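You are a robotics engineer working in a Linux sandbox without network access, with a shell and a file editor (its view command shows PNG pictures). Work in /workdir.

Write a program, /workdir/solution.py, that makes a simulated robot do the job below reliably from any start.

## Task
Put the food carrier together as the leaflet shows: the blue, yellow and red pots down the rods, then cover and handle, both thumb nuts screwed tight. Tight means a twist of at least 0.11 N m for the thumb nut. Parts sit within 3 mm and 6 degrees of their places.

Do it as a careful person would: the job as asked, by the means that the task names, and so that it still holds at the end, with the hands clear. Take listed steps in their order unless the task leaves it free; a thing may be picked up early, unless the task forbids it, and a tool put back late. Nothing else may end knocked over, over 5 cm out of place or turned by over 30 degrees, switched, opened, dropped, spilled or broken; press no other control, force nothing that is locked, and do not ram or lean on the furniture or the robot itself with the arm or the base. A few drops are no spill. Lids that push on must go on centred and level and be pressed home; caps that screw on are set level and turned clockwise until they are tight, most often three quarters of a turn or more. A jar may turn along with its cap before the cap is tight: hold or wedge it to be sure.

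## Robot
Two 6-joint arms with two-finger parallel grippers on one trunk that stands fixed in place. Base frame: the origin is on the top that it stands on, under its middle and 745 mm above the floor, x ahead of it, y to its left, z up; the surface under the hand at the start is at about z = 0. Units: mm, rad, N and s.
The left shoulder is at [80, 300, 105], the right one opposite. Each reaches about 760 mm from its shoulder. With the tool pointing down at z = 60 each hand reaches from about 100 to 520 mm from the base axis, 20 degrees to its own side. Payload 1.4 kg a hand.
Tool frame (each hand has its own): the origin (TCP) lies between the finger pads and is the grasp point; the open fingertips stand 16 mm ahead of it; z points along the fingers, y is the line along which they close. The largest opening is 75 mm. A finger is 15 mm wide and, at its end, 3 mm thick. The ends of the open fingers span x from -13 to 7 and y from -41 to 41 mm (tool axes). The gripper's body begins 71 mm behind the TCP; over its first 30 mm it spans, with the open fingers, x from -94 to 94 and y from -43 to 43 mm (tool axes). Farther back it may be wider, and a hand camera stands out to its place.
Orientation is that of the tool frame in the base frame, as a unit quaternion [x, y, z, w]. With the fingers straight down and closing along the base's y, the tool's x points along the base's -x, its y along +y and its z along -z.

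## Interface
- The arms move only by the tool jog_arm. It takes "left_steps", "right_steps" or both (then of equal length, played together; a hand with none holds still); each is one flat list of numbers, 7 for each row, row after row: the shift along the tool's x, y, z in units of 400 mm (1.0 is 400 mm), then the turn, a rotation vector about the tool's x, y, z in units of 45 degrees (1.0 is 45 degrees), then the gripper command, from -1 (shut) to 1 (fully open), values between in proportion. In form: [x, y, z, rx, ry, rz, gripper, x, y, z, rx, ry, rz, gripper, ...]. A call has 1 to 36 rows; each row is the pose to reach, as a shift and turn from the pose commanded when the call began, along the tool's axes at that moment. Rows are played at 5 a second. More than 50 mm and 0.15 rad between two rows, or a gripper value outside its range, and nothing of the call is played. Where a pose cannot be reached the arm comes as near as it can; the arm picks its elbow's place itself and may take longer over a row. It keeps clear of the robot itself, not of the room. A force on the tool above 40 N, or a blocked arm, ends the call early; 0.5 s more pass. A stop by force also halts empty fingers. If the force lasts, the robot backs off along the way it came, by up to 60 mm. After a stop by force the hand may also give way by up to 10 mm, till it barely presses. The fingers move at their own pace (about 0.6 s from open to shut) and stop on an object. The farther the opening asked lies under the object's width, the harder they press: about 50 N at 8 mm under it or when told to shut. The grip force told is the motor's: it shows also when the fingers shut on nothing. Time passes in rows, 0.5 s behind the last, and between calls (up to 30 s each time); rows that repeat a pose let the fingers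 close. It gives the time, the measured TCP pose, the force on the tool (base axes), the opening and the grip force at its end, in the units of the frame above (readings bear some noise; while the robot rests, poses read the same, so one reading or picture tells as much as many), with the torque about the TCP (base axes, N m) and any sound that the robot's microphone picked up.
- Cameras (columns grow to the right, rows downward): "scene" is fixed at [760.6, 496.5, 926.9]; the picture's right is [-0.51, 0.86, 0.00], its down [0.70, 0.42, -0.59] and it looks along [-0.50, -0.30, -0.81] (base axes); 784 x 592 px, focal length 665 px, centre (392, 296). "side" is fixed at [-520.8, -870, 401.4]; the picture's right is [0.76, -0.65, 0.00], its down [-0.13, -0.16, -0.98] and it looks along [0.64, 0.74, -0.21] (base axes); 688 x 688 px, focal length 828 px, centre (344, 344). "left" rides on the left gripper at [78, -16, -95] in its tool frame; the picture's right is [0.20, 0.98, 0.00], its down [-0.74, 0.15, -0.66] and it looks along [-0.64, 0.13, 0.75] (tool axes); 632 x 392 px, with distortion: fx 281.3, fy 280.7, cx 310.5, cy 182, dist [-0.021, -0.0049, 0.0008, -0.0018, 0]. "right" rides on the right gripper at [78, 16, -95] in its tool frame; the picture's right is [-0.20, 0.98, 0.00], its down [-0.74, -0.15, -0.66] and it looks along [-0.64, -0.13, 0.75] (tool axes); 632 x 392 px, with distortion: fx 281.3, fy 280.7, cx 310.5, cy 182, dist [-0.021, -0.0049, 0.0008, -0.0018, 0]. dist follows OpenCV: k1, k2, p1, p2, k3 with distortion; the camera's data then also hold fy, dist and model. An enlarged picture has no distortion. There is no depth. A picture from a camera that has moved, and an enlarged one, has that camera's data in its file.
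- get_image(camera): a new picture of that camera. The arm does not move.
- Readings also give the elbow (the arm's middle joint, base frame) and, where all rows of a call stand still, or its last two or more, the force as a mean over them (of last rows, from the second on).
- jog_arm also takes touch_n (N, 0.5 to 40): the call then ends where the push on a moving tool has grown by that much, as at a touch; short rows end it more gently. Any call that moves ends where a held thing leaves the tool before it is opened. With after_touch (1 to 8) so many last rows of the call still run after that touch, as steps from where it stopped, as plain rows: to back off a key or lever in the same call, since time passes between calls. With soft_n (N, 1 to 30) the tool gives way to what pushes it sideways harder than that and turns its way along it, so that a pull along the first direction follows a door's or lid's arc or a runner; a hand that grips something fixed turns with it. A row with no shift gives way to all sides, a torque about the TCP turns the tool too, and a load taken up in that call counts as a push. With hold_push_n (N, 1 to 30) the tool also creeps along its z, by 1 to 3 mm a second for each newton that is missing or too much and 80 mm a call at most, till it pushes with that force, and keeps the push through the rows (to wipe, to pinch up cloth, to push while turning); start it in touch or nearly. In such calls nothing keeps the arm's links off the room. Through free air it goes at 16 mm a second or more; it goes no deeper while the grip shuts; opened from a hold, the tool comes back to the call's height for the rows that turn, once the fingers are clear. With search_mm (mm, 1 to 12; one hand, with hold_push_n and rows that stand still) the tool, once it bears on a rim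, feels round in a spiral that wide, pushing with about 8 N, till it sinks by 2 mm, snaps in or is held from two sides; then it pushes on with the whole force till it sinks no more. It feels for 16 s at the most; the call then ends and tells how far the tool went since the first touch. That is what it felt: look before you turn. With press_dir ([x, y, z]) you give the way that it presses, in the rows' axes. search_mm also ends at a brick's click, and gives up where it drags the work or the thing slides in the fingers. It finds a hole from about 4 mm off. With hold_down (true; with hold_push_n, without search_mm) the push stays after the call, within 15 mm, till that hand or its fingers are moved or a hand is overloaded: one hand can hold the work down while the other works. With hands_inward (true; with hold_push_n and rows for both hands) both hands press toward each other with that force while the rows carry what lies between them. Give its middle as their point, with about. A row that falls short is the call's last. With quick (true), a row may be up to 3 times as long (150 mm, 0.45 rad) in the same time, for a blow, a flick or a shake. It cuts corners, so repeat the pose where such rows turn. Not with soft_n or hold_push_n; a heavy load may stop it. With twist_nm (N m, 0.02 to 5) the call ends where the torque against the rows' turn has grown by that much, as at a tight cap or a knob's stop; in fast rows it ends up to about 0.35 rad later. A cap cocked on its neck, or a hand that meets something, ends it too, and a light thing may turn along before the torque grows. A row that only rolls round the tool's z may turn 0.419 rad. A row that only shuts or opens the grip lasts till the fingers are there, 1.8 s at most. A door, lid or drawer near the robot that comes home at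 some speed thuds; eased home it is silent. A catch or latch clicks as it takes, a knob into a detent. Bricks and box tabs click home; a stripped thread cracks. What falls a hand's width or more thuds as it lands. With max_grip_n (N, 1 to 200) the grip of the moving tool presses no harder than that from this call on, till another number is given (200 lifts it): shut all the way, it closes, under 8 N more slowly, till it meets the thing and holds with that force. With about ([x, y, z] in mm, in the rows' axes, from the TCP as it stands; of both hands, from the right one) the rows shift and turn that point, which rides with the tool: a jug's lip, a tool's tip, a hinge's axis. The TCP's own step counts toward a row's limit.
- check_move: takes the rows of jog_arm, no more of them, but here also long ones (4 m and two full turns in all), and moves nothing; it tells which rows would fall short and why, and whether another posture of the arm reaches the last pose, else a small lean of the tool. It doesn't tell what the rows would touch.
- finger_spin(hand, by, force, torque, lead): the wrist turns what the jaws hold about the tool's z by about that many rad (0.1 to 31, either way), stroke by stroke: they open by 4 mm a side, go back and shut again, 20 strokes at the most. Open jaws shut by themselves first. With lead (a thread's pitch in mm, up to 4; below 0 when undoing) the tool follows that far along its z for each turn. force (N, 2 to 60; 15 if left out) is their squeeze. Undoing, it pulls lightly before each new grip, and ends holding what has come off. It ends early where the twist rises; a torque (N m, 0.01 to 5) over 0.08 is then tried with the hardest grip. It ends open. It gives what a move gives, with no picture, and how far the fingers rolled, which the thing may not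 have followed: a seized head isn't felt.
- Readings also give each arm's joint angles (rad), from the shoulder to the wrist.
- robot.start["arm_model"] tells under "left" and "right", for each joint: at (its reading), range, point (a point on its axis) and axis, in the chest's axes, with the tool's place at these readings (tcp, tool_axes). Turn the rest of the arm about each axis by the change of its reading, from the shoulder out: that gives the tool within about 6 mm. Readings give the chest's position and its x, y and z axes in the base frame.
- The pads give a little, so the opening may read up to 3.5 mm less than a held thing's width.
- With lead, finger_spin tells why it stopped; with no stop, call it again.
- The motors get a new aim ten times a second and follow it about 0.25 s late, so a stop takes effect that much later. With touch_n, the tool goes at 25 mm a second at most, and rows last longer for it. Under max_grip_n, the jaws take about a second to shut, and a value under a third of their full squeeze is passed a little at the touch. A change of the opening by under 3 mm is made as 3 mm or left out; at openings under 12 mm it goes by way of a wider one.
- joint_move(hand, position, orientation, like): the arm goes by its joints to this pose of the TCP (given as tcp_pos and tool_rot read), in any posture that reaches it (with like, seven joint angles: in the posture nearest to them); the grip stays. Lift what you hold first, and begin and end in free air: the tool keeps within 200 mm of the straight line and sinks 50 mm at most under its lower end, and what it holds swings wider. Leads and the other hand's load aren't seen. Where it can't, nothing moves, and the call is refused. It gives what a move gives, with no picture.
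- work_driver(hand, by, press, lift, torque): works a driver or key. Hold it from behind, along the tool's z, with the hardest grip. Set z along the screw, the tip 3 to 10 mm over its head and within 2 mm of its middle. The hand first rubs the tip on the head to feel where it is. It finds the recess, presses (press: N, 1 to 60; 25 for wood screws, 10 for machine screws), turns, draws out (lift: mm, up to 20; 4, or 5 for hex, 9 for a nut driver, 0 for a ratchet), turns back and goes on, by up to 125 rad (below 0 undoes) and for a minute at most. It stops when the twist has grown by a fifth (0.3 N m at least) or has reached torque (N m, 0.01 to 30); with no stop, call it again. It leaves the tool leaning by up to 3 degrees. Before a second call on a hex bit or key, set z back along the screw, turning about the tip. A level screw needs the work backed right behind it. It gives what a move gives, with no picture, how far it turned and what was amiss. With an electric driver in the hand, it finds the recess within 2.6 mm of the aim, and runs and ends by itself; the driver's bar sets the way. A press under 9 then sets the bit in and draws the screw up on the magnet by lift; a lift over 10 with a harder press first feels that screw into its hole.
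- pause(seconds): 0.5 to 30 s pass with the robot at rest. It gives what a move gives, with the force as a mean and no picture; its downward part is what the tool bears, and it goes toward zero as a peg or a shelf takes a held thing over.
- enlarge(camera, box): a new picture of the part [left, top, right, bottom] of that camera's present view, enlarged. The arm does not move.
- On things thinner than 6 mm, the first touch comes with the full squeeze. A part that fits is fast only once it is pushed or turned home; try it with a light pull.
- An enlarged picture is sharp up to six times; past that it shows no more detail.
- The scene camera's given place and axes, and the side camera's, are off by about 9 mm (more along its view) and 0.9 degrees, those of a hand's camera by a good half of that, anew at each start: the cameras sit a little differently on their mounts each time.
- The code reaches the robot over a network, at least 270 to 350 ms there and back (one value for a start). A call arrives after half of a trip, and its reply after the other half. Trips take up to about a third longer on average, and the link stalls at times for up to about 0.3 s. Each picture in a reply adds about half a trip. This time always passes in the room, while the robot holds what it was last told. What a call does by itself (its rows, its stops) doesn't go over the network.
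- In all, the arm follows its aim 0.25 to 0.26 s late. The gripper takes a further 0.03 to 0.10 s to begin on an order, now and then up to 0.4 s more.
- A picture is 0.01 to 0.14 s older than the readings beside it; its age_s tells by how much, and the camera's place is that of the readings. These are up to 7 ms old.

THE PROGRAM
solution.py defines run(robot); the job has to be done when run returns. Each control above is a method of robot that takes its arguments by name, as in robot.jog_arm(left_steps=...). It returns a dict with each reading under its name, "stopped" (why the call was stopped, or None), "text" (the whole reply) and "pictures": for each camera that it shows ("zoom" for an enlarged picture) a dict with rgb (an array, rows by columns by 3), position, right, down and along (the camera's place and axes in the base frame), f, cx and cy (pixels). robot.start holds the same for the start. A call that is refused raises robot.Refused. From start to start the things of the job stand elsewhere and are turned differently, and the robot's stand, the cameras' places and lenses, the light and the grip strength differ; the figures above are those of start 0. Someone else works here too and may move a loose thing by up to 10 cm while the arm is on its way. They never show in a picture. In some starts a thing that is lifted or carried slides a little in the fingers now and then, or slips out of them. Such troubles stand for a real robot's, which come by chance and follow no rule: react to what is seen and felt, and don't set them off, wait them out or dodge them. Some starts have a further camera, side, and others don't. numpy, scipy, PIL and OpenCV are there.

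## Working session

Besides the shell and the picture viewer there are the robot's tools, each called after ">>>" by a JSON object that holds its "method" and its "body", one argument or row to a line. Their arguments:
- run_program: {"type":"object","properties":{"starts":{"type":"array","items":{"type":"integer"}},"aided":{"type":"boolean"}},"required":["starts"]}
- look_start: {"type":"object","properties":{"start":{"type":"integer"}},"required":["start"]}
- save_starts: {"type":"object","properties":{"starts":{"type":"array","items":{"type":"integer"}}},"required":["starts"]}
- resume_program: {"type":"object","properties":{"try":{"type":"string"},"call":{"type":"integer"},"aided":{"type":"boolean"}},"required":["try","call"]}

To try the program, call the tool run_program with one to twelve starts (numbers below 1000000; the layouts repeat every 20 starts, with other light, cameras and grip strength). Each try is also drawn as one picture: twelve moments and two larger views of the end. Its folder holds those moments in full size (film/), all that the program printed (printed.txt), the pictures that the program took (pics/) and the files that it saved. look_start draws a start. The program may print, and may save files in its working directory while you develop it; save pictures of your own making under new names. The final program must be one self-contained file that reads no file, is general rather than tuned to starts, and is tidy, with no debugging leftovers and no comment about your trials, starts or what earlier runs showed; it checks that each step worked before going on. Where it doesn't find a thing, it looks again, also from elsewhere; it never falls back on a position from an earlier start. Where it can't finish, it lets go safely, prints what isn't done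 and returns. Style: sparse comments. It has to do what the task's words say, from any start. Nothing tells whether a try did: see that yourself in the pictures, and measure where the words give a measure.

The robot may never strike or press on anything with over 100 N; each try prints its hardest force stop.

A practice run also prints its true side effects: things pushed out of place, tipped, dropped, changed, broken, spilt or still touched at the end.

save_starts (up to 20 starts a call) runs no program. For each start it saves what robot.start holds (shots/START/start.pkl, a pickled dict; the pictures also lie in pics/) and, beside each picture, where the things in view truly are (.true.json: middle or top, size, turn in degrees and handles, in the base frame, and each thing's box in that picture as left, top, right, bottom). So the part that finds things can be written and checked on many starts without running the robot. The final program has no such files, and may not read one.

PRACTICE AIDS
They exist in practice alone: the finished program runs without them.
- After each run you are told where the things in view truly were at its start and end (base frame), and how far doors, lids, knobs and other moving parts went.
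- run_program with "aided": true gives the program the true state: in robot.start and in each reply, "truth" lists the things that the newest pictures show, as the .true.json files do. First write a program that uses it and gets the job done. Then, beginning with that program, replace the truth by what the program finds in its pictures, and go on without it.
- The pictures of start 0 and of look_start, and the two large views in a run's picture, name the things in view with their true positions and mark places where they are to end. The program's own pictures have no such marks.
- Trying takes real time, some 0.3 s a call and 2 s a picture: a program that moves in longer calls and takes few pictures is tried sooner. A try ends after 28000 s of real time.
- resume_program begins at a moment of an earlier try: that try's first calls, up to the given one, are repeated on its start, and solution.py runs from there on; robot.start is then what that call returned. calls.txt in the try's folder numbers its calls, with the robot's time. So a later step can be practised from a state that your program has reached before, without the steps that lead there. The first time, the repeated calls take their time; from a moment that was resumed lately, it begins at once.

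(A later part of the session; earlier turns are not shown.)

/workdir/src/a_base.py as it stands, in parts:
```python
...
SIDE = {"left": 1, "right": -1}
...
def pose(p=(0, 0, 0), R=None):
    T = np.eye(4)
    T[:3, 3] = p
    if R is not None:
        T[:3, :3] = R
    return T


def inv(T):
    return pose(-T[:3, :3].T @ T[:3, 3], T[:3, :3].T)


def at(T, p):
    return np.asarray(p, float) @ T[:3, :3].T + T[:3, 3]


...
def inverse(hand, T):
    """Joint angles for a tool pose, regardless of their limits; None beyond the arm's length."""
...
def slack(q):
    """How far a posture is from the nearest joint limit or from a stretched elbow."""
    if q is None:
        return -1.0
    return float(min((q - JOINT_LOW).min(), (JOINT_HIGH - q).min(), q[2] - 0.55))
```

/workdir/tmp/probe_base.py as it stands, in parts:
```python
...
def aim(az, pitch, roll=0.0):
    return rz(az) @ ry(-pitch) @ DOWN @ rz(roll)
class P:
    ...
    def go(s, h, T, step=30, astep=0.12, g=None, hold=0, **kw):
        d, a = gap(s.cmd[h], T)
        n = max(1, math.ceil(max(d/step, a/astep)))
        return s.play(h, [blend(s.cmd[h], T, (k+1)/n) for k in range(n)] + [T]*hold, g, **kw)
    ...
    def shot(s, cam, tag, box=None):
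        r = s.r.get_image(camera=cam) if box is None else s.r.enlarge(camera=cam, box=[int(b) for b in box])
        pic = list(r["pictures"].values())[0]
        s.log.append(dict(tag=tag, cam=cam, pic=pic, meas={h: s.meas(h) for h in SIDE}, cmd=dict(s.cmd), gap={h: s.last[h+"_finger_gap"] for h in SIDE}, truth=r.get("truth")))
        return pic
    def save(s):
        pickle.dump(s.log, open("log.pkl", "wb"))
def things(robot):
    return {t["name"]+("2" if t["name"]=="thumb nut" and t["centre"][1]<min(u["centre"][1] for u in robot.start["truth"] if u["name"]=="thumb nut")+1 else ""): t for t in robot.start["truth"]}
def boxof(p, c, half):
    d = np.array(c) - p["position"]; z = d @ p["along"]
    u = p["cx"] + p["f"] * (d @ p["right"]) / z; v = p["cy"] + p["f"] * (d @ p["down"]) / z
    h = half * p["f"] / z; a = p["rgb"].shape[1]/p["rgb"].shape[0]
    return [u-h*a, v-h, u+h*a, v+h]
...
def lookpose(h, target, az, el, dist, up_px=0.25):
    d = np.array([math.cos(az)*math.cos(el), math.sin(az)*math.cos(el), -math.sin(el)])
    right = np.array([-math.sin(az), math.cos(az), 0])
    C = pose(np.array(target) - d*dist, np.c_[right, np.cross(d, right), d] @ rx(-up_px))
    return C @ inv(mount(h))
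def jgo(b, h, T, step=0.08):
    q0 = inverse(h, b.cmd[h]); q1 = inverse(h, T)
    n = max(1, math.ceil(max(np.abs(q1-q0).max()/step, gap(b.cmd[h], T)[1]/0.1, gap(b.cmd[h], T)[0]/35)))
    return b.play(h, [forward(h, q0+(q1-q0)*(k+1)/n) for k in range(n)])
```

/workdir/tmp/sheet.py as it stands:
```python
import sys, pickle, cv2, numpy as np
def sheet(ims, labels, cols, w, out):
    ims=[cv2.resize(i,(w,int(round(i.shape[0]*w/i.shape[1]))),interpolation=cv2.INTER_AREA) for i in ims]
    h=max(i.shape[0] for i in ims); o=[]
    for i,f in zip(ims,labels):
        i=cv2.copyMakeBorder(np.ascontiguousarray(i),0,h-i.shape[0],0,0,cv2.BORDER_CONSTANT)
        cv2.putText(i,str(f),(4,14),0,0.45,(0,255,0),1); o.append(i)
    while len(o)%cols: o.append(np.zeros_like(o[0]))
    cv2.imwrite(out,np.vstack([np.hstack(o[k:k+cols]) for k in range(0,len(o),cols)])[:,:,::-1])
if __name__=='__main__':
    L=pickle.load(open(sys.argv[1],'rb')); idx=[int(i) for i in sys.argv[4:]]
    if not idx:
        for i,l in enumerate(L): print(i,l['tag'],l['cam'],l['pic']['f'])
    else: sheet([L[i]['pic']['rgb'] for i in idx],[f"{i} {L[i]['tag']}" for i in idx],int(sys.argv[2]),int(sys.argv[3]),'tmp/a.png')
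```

View /workdir/tmp/a.png

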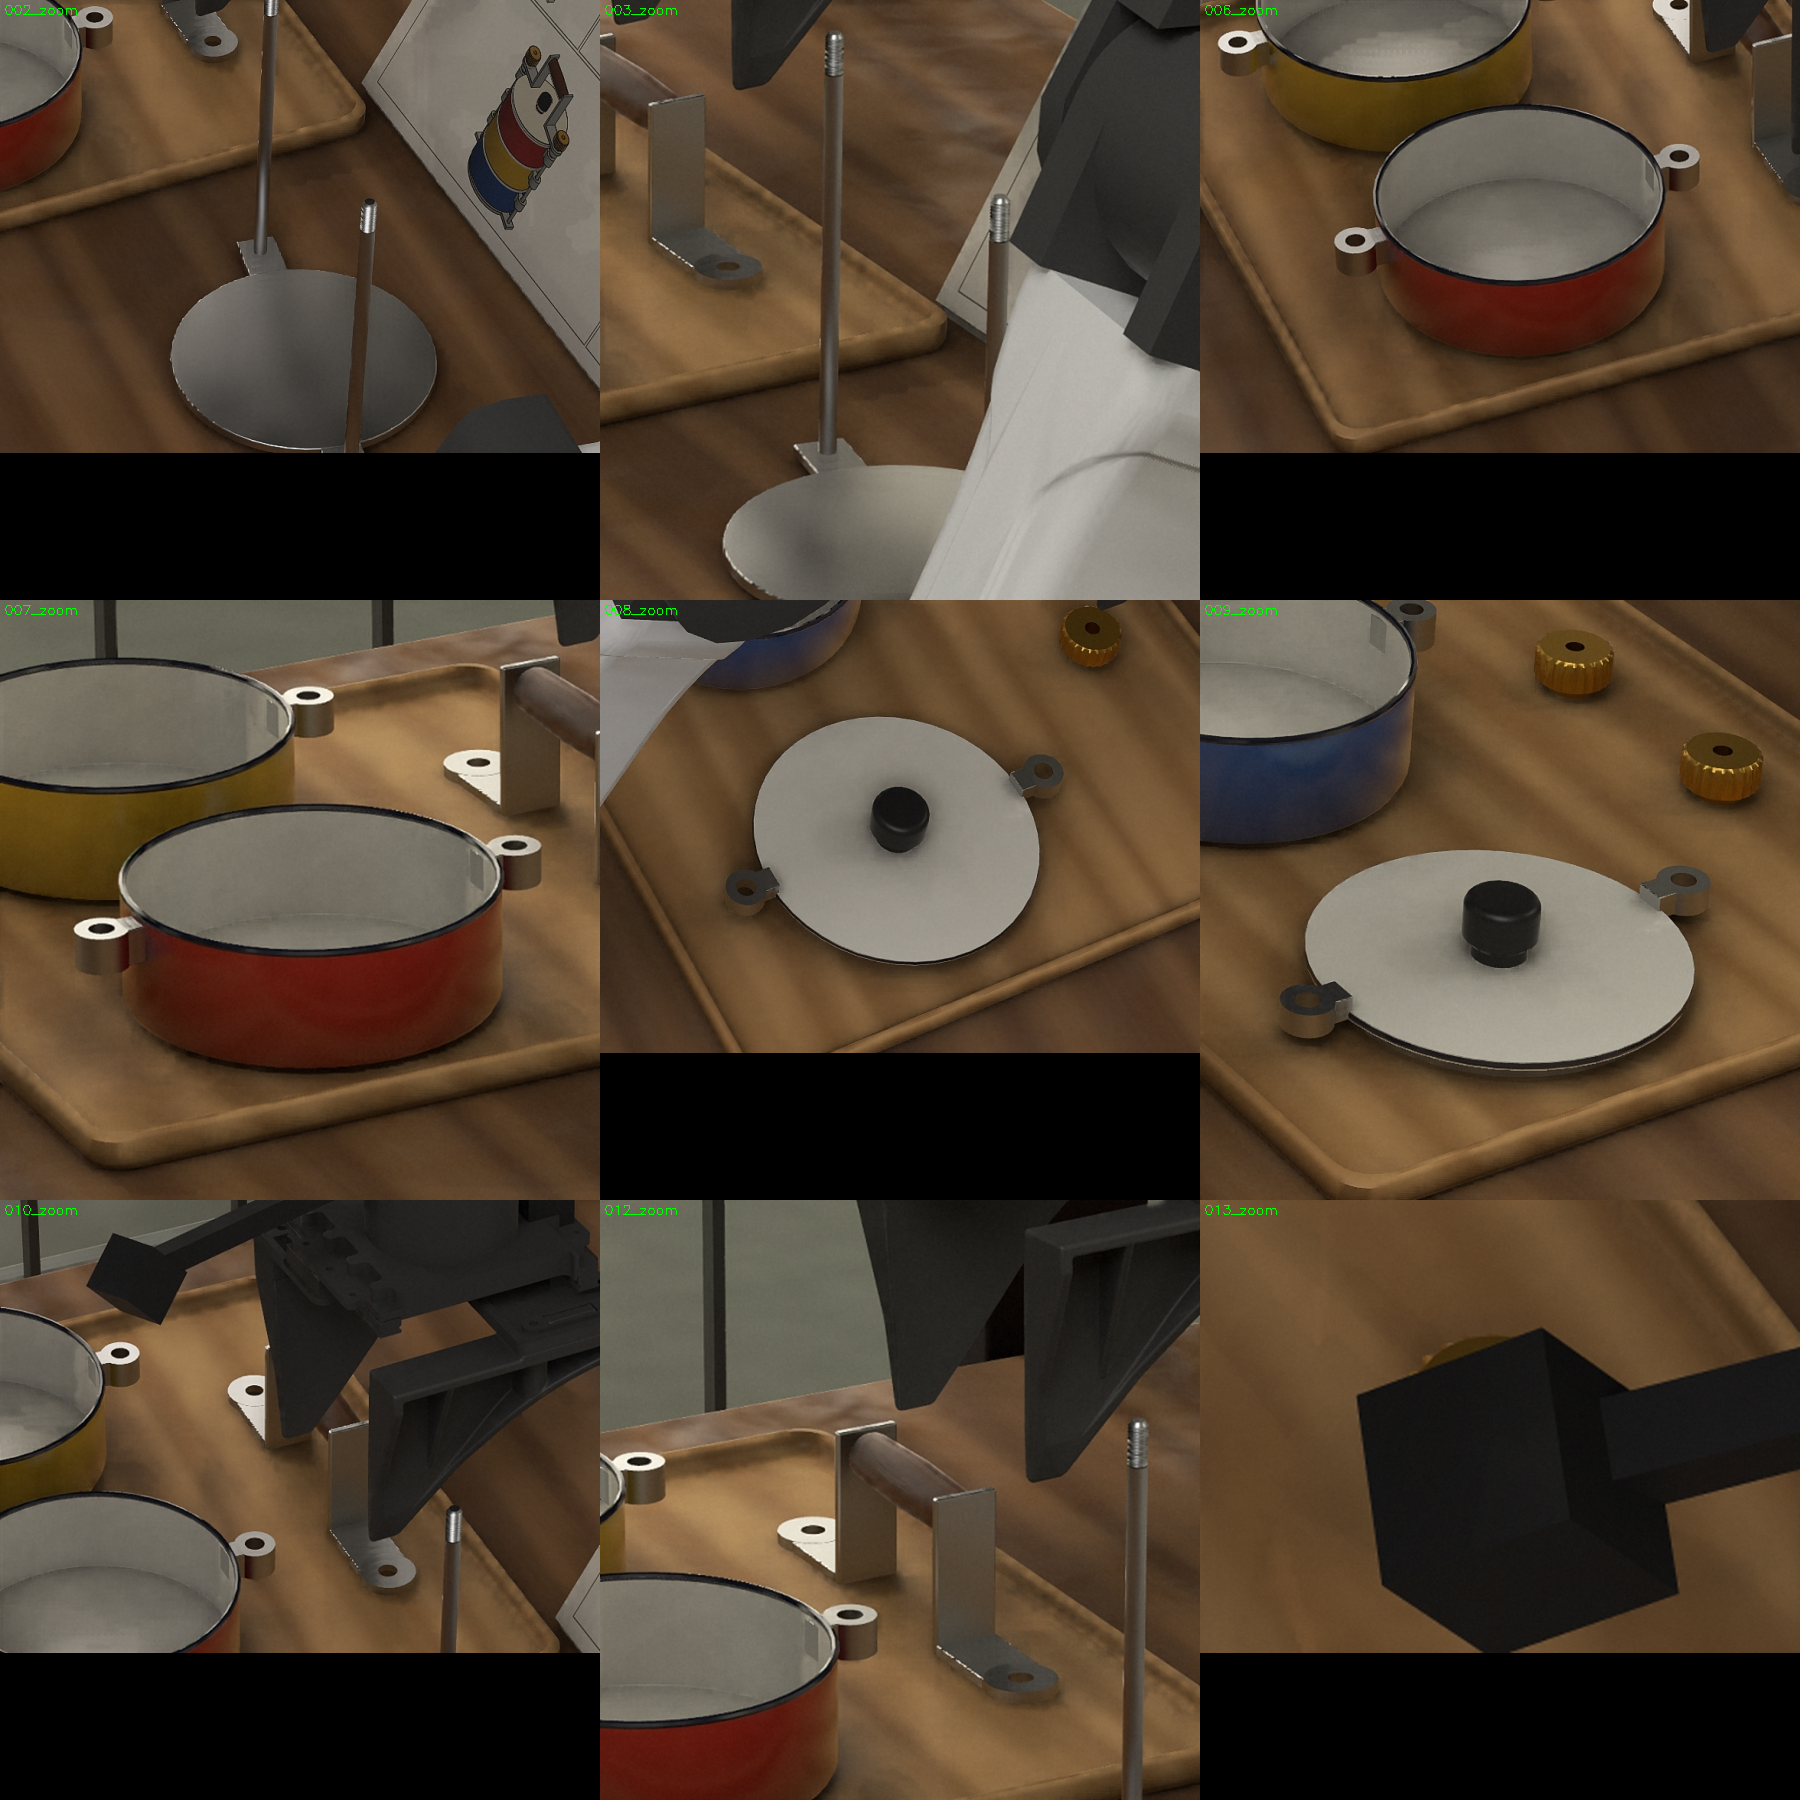

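```bash
cd /workdir; python3 tmp/sheet.py runs/004_start1/log.pkl 3 632 9 10 12 15 16 18 22 24 26 28 30 32 36 38 40
```

```text
(no output)
```

View /workdir/tmp/a.png

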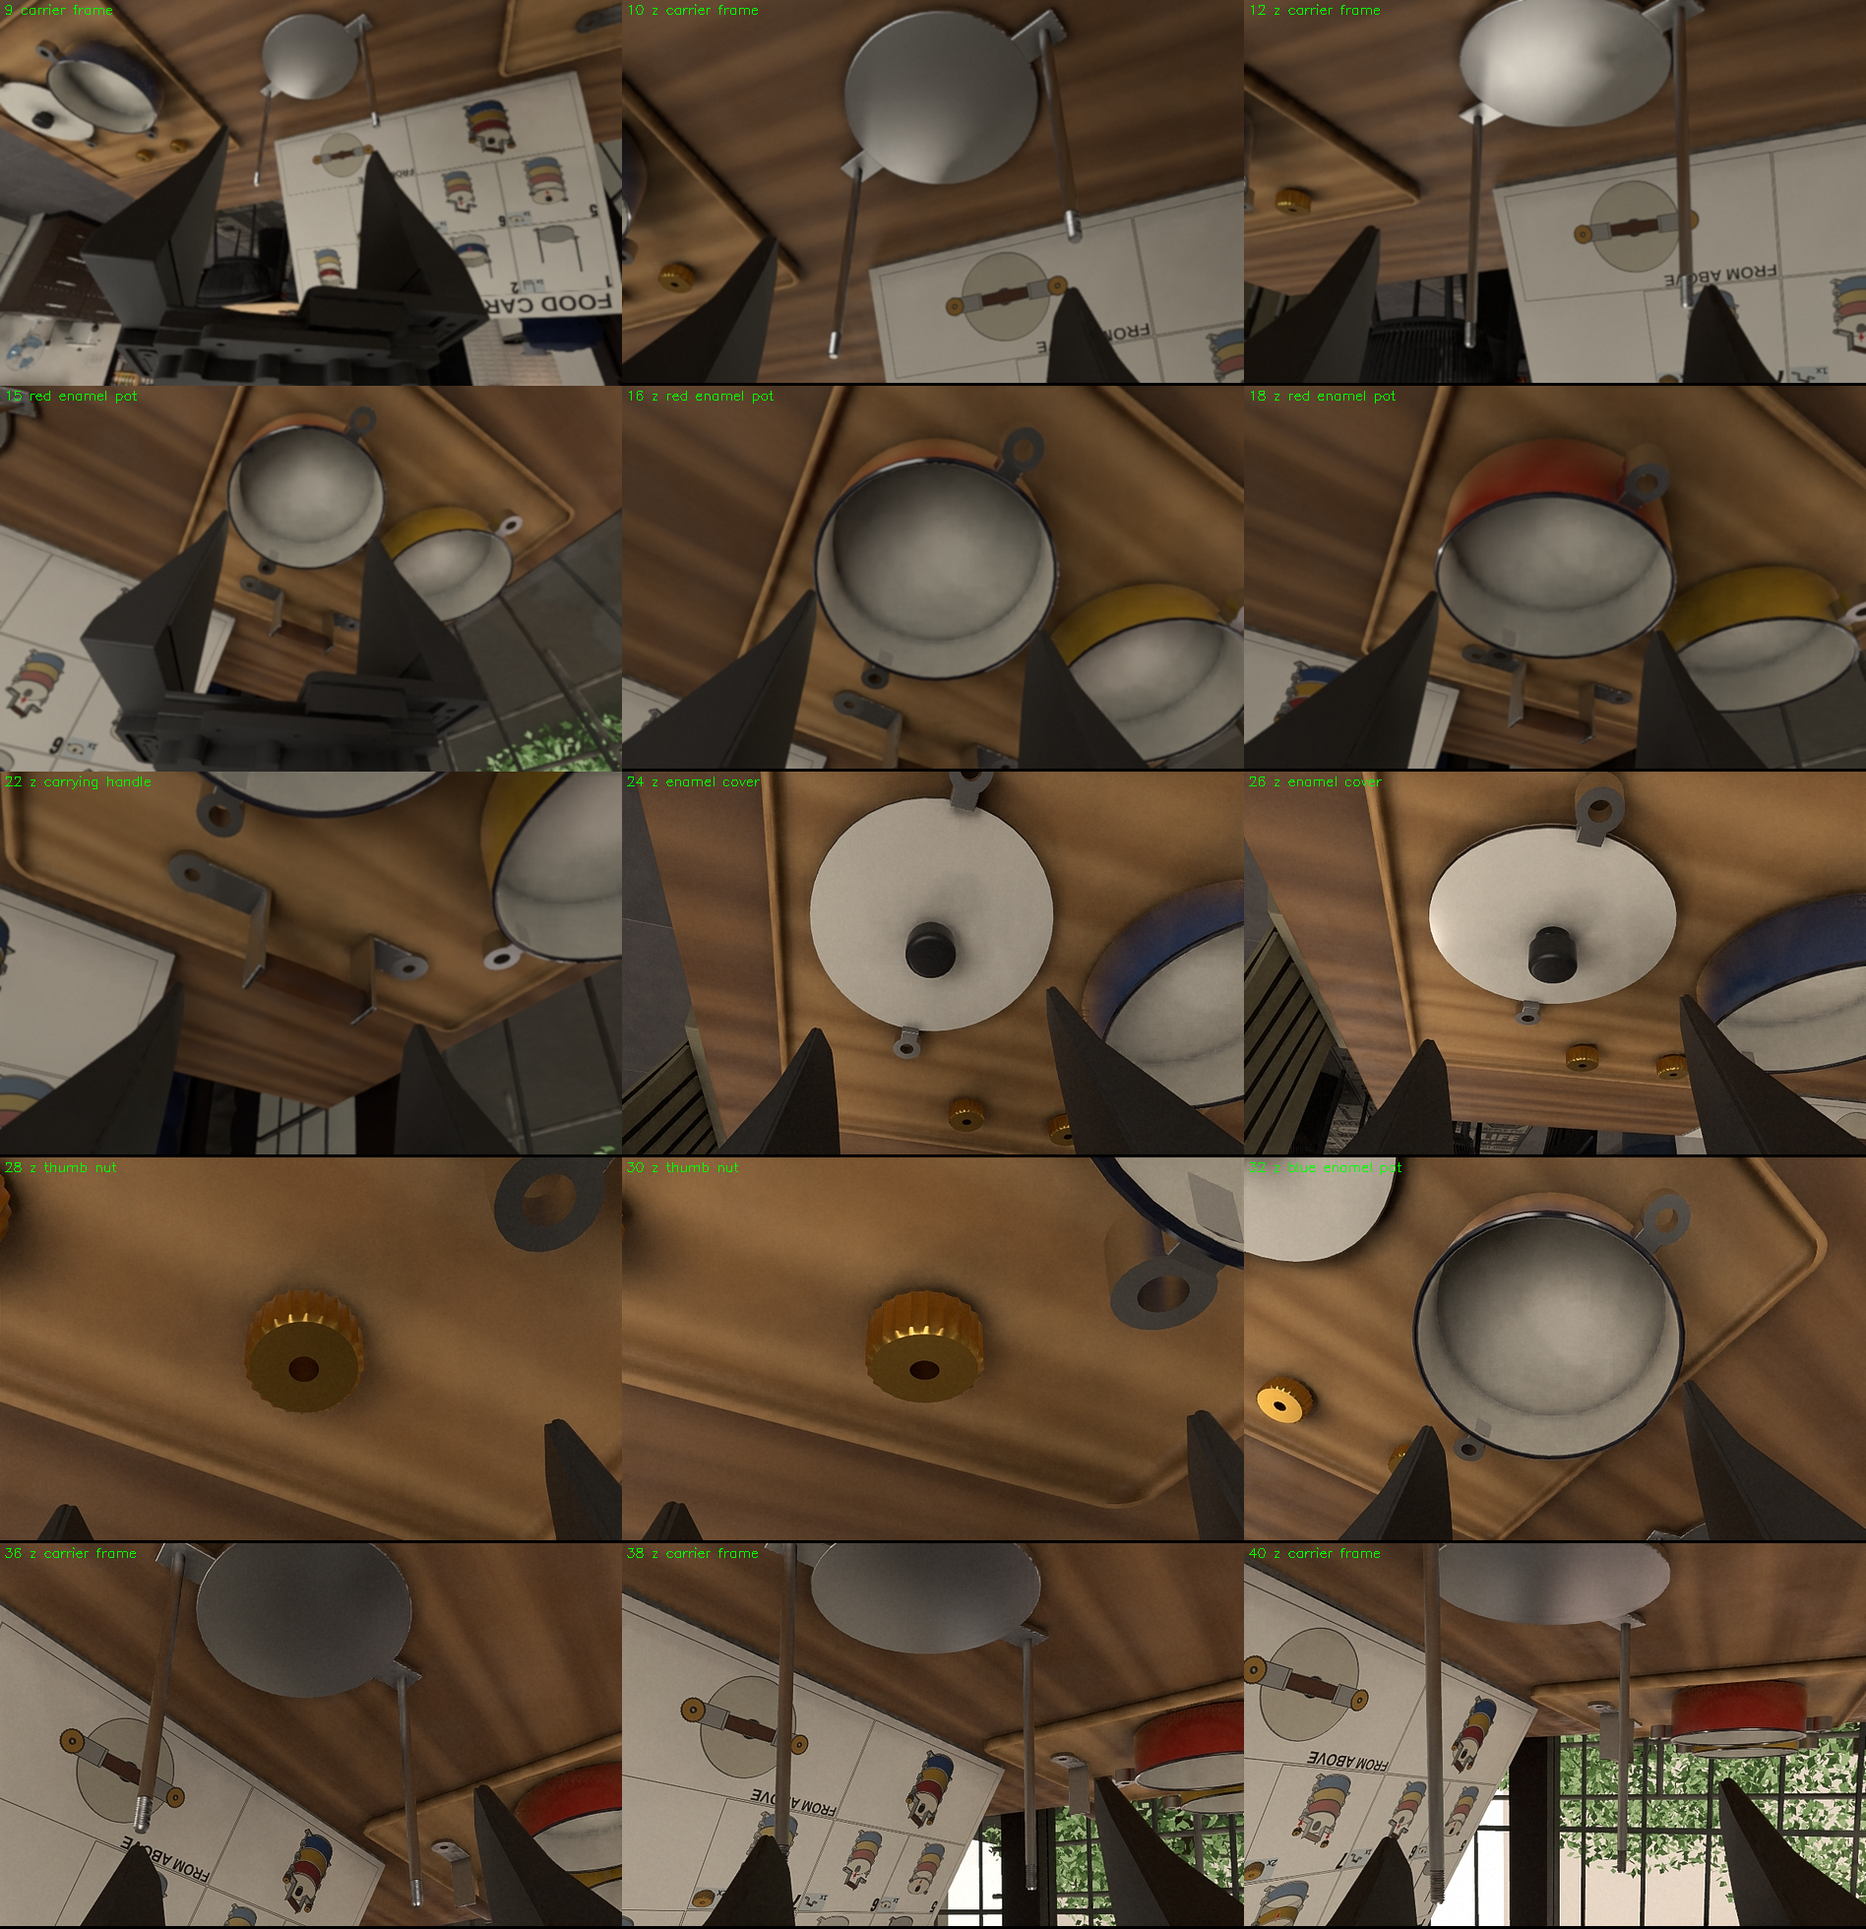

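```bash
cd /workdir; cat > tmp/p3.py <<'E'
def run(robot):
    b = P(robot); th = things(robot)
    home = {h: pose([250, 300*SIDE[h], 260], aim(0, math.radians(30))) for h in SIDE}
    for h in SIDE:
        b.go(h, pose([330, 300*SIDE[h], 160], aim(0, math.radians(8)))); jgo(b, h, home[h])
    for h in SIDE:
        for g in (1, 0.3, -0.3, -0.8, 1):
            b.go(h, home[h], g=g, hold=3)
            b.shot(h, f"f {g}"); b.shot(h, f"fz {g}", [210, 100, 410, 224])
    sc = robot.start["pictures"]["scene"]
    h = "left"
    for roll in (0, 1.57):
        T = pose([330, 150, 330], aim(-0.5, math.radians(50), roll))
        jgo(b, h, T)
        c = at(T, [-20, 0, -60])
        o = lookpose("right", c, math.atan2(c[1]+300, c[0]-60), math.radians(0), 330, 0.2)
        print(slack(inverse("right", o)), o[:3,3])
        jgo(b, "right", o)
        pic = b.shot("right", f"side {roll}")
        b.shot("right", f"side {roll}", np.clip(boxof(pic, c, 110), 0, [632,392,632,392]))
        b.shot("right", f"side {roll}", np.clip(boxof(pic, at(T,[0,0,-20]), 60), 0, [632,392,632,392]))
        b.shot("scene", f"sc {roll}", boxof(sc, c, 130))
    b.save()
E
cat src/a_base.py tmp/probe_base.py tmp/p3.py > solution.py
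```

```text
(no output)
```

>>> {"method": "run_program", "body": {
  "starts": [21,22],
  "aided": true
}}

```text
start 21: the program crashed; ended at 45 s after 40 calls; force stops 0; side effects: none; picture: runs/005_start21/film.png
truly, at the start (base frame, mm): carrier frame middle [389.0, 165.0, 76.0], turned -72.0 degrees; blue enamel pot middle [320.0, -83.0, 27.0], turned 0.0 degrees; yellow enamel pot middle [305.0, 605.0, 27.0], turned 2.0 degrees; red enamel pot middle [310.0, 455.0, 27.0], turned 2.0 degrees; enamel cover middle [320.0, -233.0, 20.0], turned 0.0 degrees; carrying handle middle [443.0, 535.0, 32.0], turned -88.0 degrees; thumb nut middle [452.0, -98.0, 13.0], turned -90.0 degrees; thumb nut middle [452.0, -178.0, 13.0], turned -90.0 degrees; cover tray middle [355.0, -158.0, 6.0], turned -90.0 degrees; food carrier leaflet middle [609.0, 262.0, 133.0], turned -91.0 degrees; grooved pillar middle [296.0, -263.0, -110.0], turned -90.0 degrees; pot tray middle [343.0, 532.0, 6.0], turned -88.0 degrees; grooved pillar middle [232.0, -263.0, -110.0], turned -90.0 degrees; folded teal t-shirt middle [506.0, -148.0, -127.0], turned -89.0 degrees; folded teal t-shirt middle [505.0, -156.0, -148.0], turned -91.0 degrees; grooved pillar middle [168.0, -263.0, -110.0], turned -90.0 degrees
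truly, at the end (base frame, mm): carrier frame middle [389.0, 165.0, 76.0], turned -72.0 degrees; blue enamel pot middle [320.0, -83.0, 27.0], turned 0.0 degrees; yellow enamel pot middle [305.0, 605.0, 27.0], turned 2.0 degrees; red enamel pot middle [310.0, 455.0, 27.0], turned 2.0 degrees; enamel cover middle [320.0, -233.0, 20.0], turned 0.0 degrees; carrying handle middle [443.0, 535.0, 32.0], turned -88.0 degrees; thumb nut middle [452.0, -98.0, 13.0], turned -90.0 degrees; thumb nut middle [452.0, -178.0, 13.0], turned -90.0 degrees; food carrier leaflet middle [609.0, 262.0, 133.0], turned -91.0 degrees; cover tray middle [355.0, -158.0, 6.0], turned -90.0 degrees
0.35722136366912394 [205.49705412 -19.01629075 406.22008604]
Traceback (most recent call last):
  File "solution.py", line 218, in run
    b.shot("scene", f"sc {roll}", boxof(sc, c, 130))
    ~~~~~~^^^^^^^^^^^^^^^^^^^^^^^^^^^^^^^^^^^^^^^^^^
  File "solution.py", line 171, in shot
    r = s.r.get_image(camera=cam) if box is None else s.r.enlarge(camera=cam, box=[int(b) for b in box])
                                                      ~~~~~~~~~~~^^^^^^^^^^^^^^^^^^^^^^^^^^^^^^^^^^^^^^^
Refused: -59 is not a number from 0 to 592

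start 22: the program ran to its end; ended at 55 s after 46 calls; force stops 0; side effects: none; picture: runs/005_start22/film.png
truly, at the start (base frame, mm): carrier frame middle [389.0, 120.0, 76.0], turned -177.0 degrees; blue enamel pot middle [317.0, -117.0, 27.0], turned 1.0 degrees; yellow enamel pot middle [308.0, 553.0, 27.0], turned 2.0 degrees; red enamel pot middle [313.0, 403.0, 27.0], turned 2.0 degrees; enamel cover middle [319.0, -267.0, 20.0], turned 1.0 degrees; carrying handle middle [445.0, 482.0, 32.0], turned -88.0 degrees; thumb nut middle [449.0, -130.0, 13.0], turned -89.0 degrees; thumb nut middle [450.0, -210.0, 13.0], turned -89.0 degrees; cover tray middle [353.0, -192.0, 6.0], turned -89.0 degrees; pot tray middle [345.0, 479.0, 6.0], turned -88.0 degrees; grooved pillar middle [296.0, -313.0, -110.0], turned -90.0 degrees; food carrier leaflet middle [611.0, 113.0, 133.0], turned -90.0 degrees; grooved pillar middle [232.0, -313.0, -110.0], turned -90.0 degrees; folded teal t-shirt middle [506.0, -198.0, -127.0], turned -89.0 degrees; folded teal t-shirt middle [505.0, -206.0, -148.0], turned -91.0 degrees; linen tray middle [505.0, -203.0, -157.0], turned -90.0 degrees
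truly, at the end (base frame, mm): carrier frame middle [389.0, 120.0, 76.0], turned -177.0 degrees; blue enamel pot middle [317.0, -117.0, 27.0], turned 1.0 degrees; yellow enamel pot middle [308.0, 553.0, 27.0], turned 2.0 degrees; red enamel pot middle [313.0, 403.0, 27.0], turned 2.0 degrees; enamel cover middle [319.0, -267.0, 20.0], turned 1.0 degrees; carrying handle middle [445.0, 482.0, 32.0], turned -88.0 degrees; thumb nut middle [449.0, -130.0, 13.0], turned -89.0 degrees; thumb nut middle [450.0, -210.0, 13.0], turned -89.0 degrees; food carrier leaflet middle [611.0, 113.0, 133.0], turned -90.0 degrees; pot tray middle [345.0, 479.0, 6.0], turned -88.0 degrees
0.35722136366912394 [205.49705412 -19.01629075 406.22008604]
0.40771095683001835 [189.5368756  -32.8585965  390.91139761]
```

```bash
cd /workdir; ls runs; python3 tmp/sheet.py runs/005_start21/log.pkl 3 632 10 11 15 21 22 23 25 26 27
```

```text
002_start3
003_start1
004_start1
005_start21
005_start22Traceback (most recent call last):
  File "/workdir/tmp/sheet.py", line 11, in <module>
    L=pickle.load(open(sys.argv[1],'rb')); idx=[int(i) for i in sys.argv[4:]]
                  ~~~~^^^^^^^^^^^^^^^^^^
FileNotFoundError: [Errno 2] No such file or directory: 'runs/005_start21/log.pkl'
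```

View /workdir/tmp/a.png

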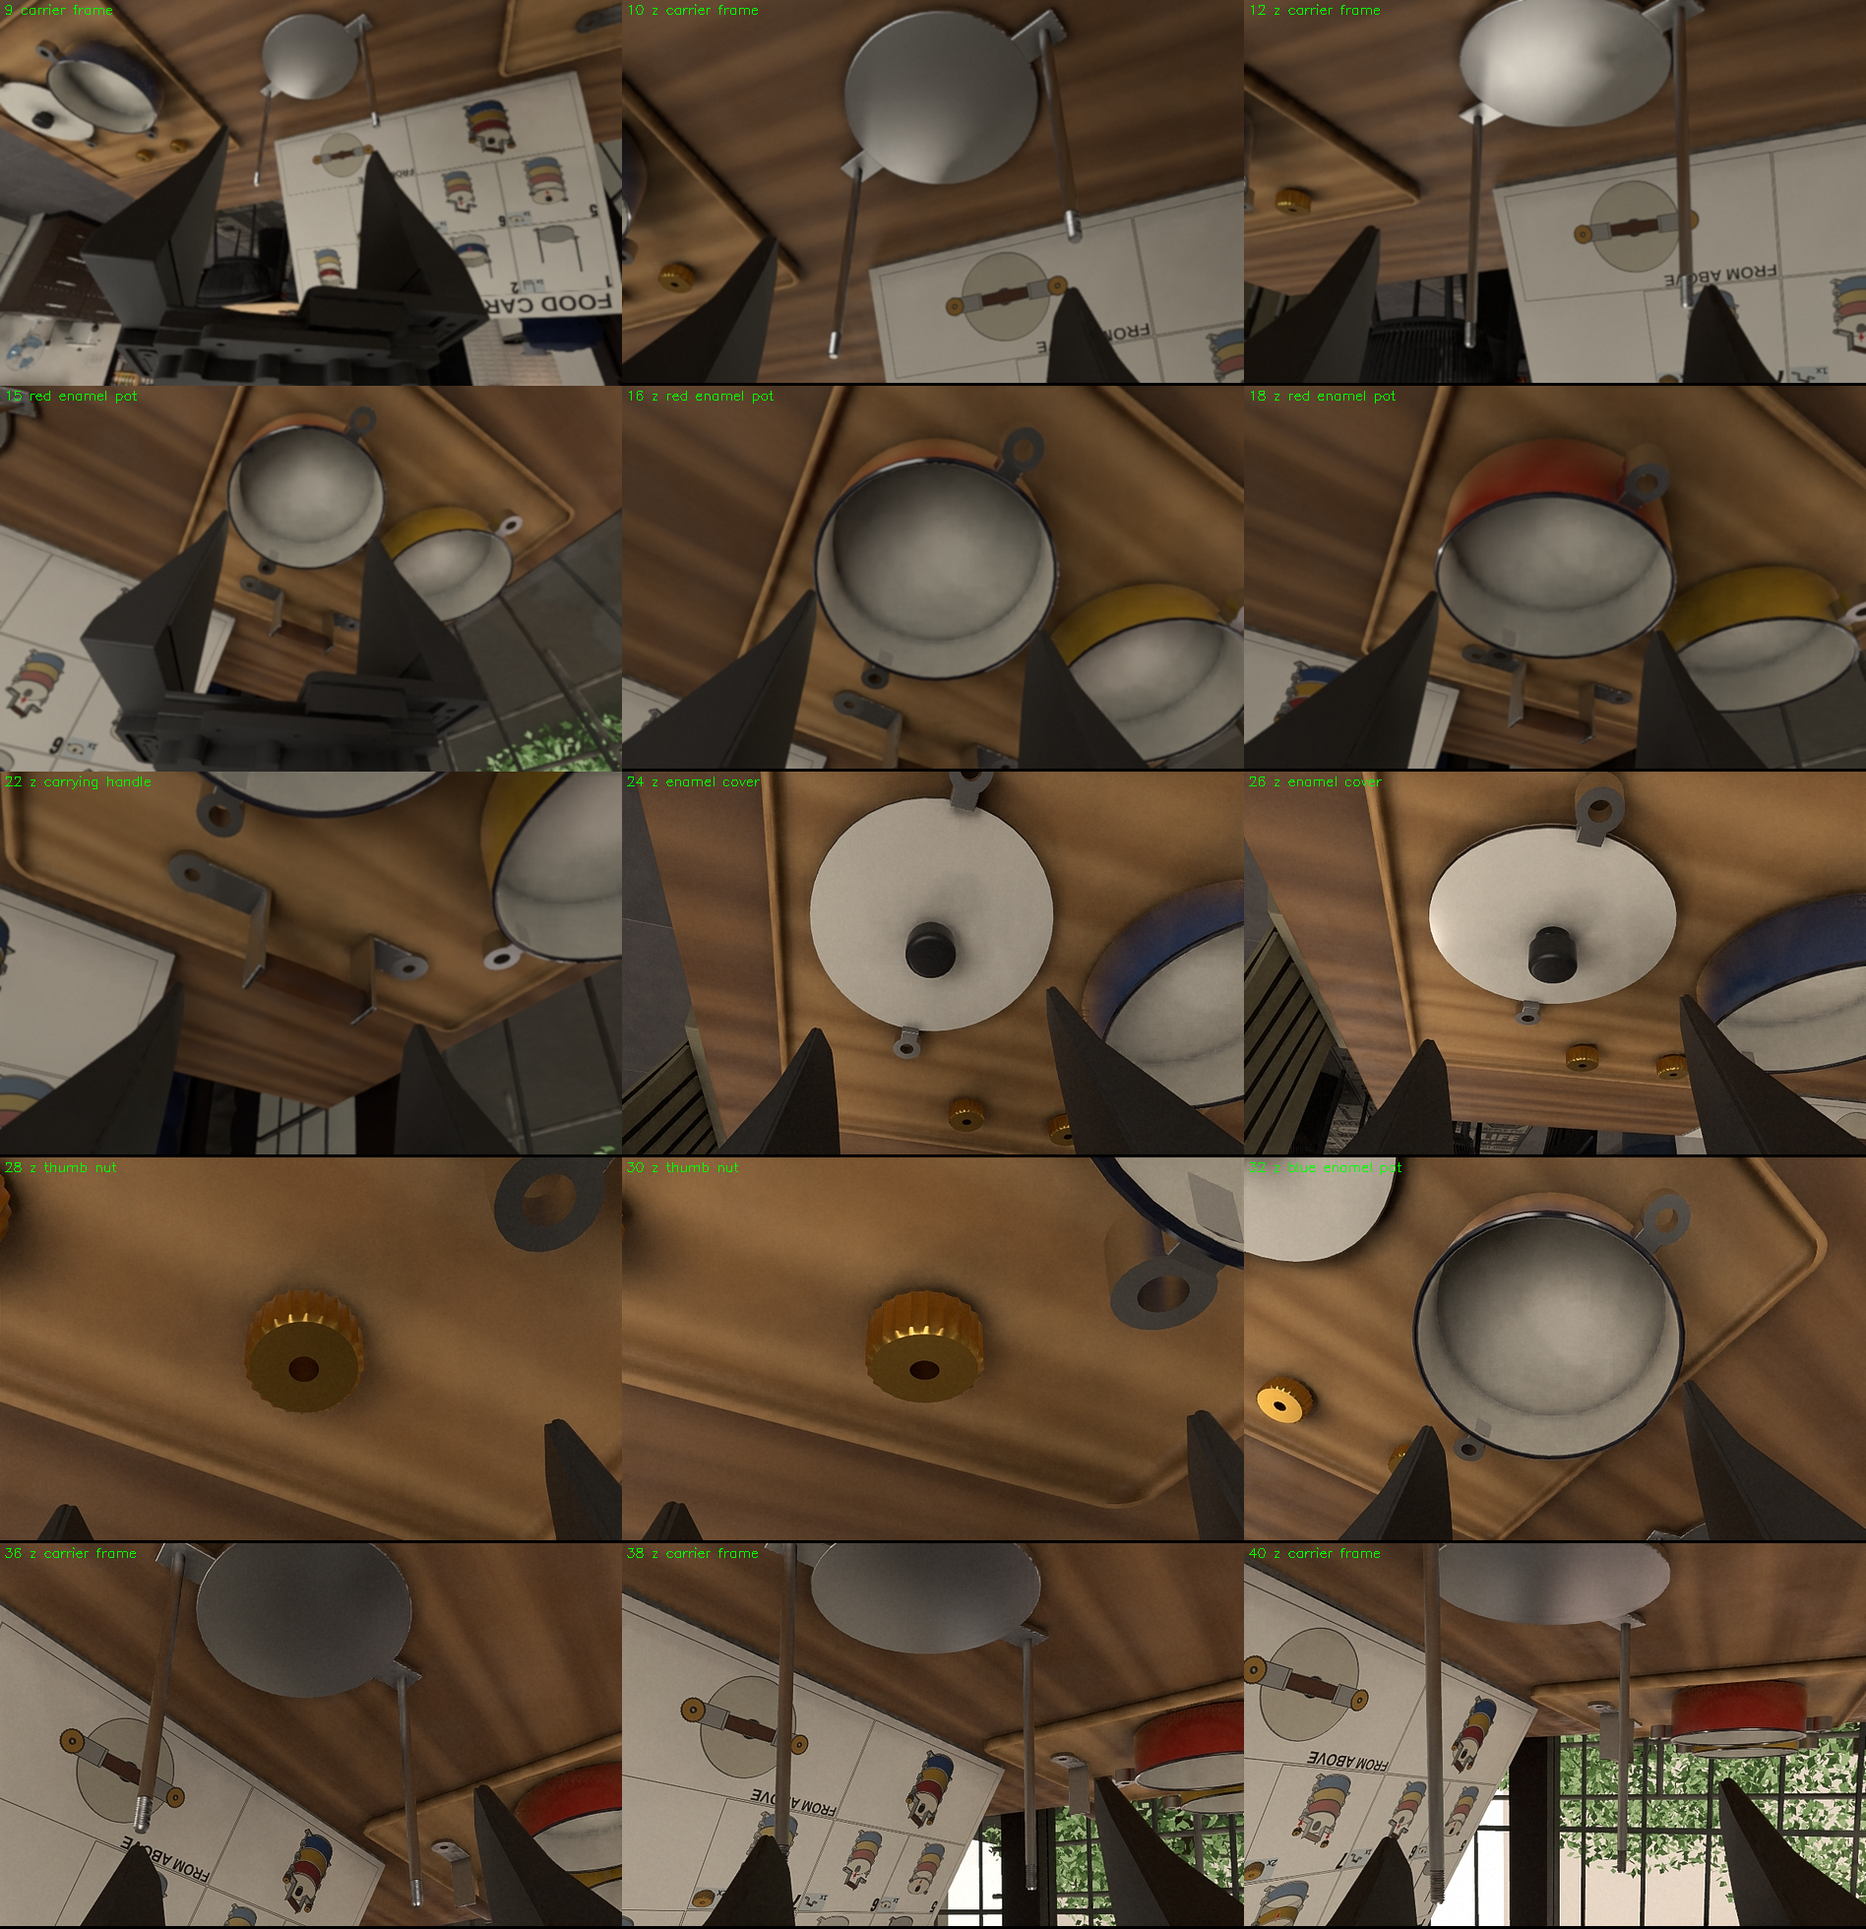

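```bash
cd /workdir; rm tmp/a.png; python3 tmp/sheet.py runs/005_start22/log.pkl 3 520 10 11 15 21 22 23 25 26 27
```

```text
(no output)
```

View /workdir/tmp/a.png

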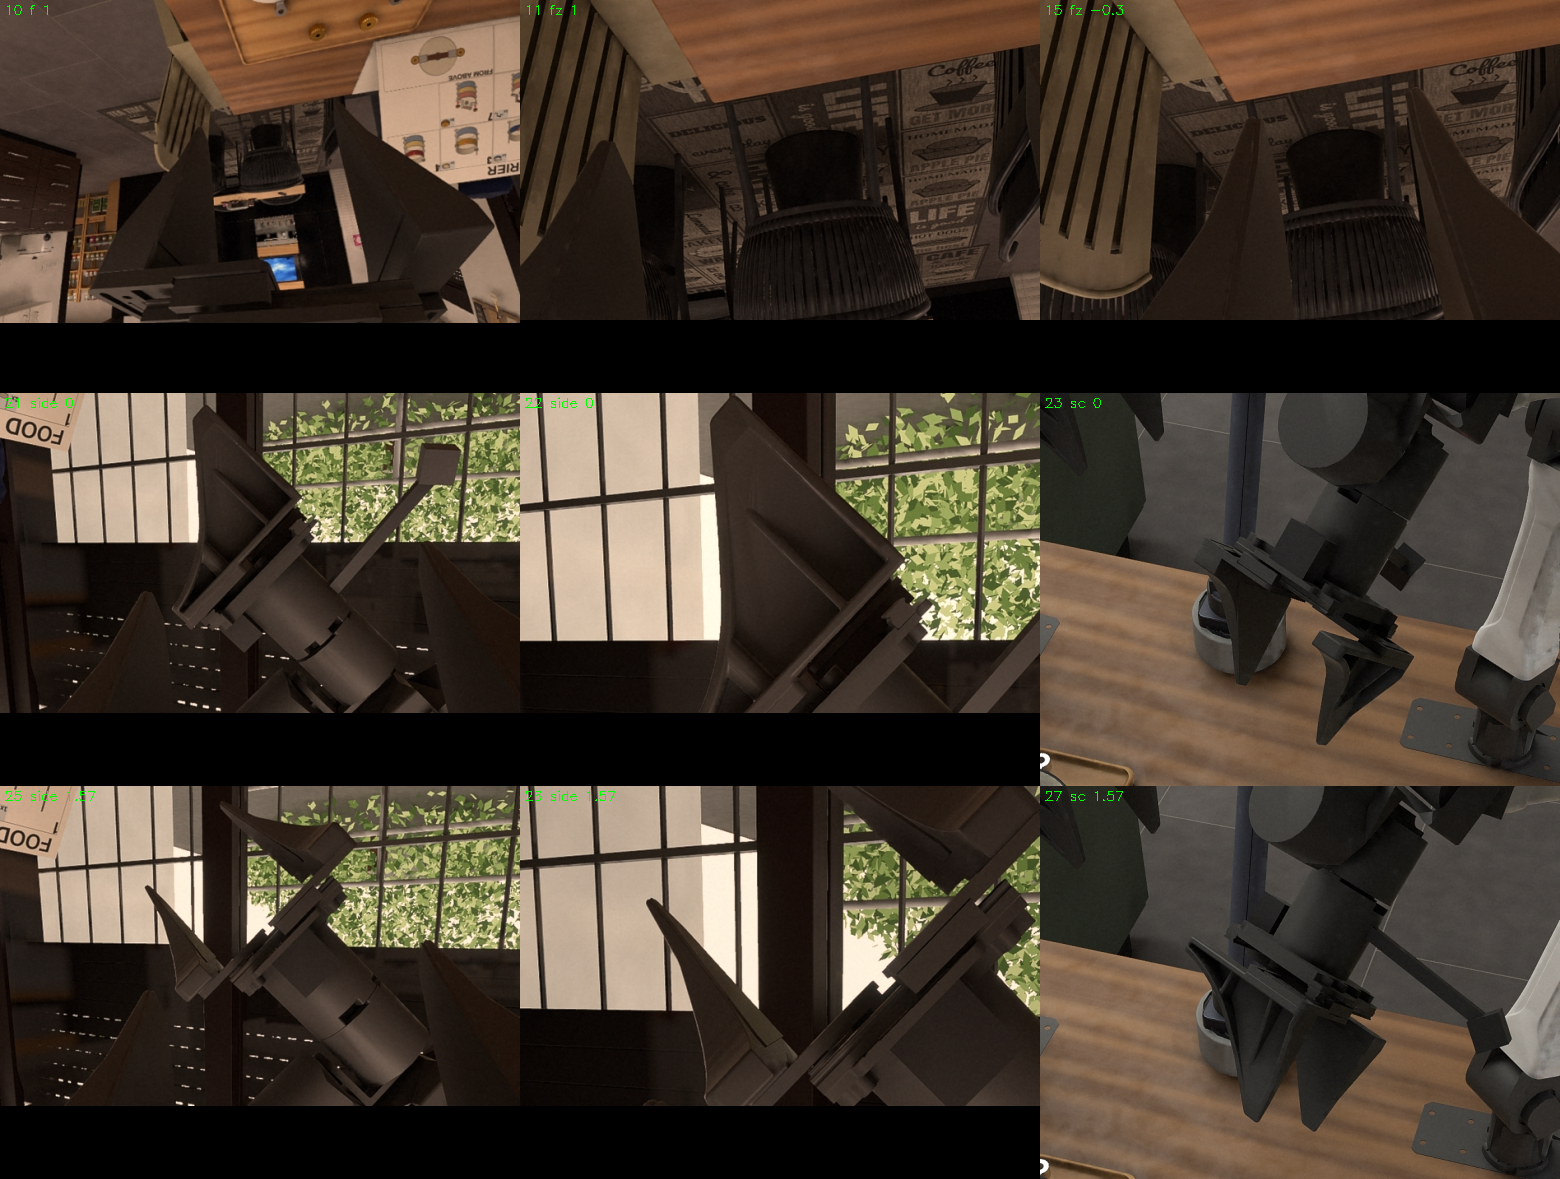

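```bash
cd /workdir; cat > tmp/rect.py <<'E'
exec(open('src/a_base.py').read())
import pickle
L=pickle.load(open('runs/005_start22/log.pkl','rb'))
def rect(l,T,fn,ur,vr,s=3.5):
    p=l['pic']; U,V=np.meshgrid(np.arange(*ur,1/s),np.arange(*vr,1/s))
    X=at(T,fn(U,V))-p['position']; z=X@p['along']
    im=cv2.remap(p['rgb'],(p['cx']-.5+p['f']*(X@p['right'])/z).astype('f'),(p['cy']-.5+p['f']*(X@p['down'])/z).astype('f'),1)
    im=(255*(im/255.)**0.55).astype('uint8')
    for u in range(ur[0],ur[1],20):
        x=int((u-ur[0])*s); im[::3,x]=(0,255,0); cv2.putText(im,str(u),(x,12),0,.4,(255,0,0))
    for v in range(vr[0],vr[1],20):
        y=int((v-vr[0])*s); im[y,::3]=(0,255,0); cv2.putText(im,str(v),(0,y),0,.4,(255,0,0))
    return im
l=L[21]; T=l['meas']['left']; print(at(inv(T),l['pic']['position']))
a=rect(l,T,lambda U,V:np.dstack([U,-38+0*U,V]),(-120,120),(-180,40),3)
l=L[25]; T=l['meas']['left']; print(at(inv(T),l['pic']['position']))
b=rect(l,T,lambda U,V:np.dstack([0*U,U,V]),(-100,100),(-180,40),3)
cv2.imwrite('tmp/a.png',np.hstack([a,b])[:,:,::-1])
E
rm tmp/a.png; python3 tmp/rect.py
```

```text
[ -23.152836   -334.4084835   -53.83579059]
[-349.19091444    8.72275801  -46.55618936]
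```

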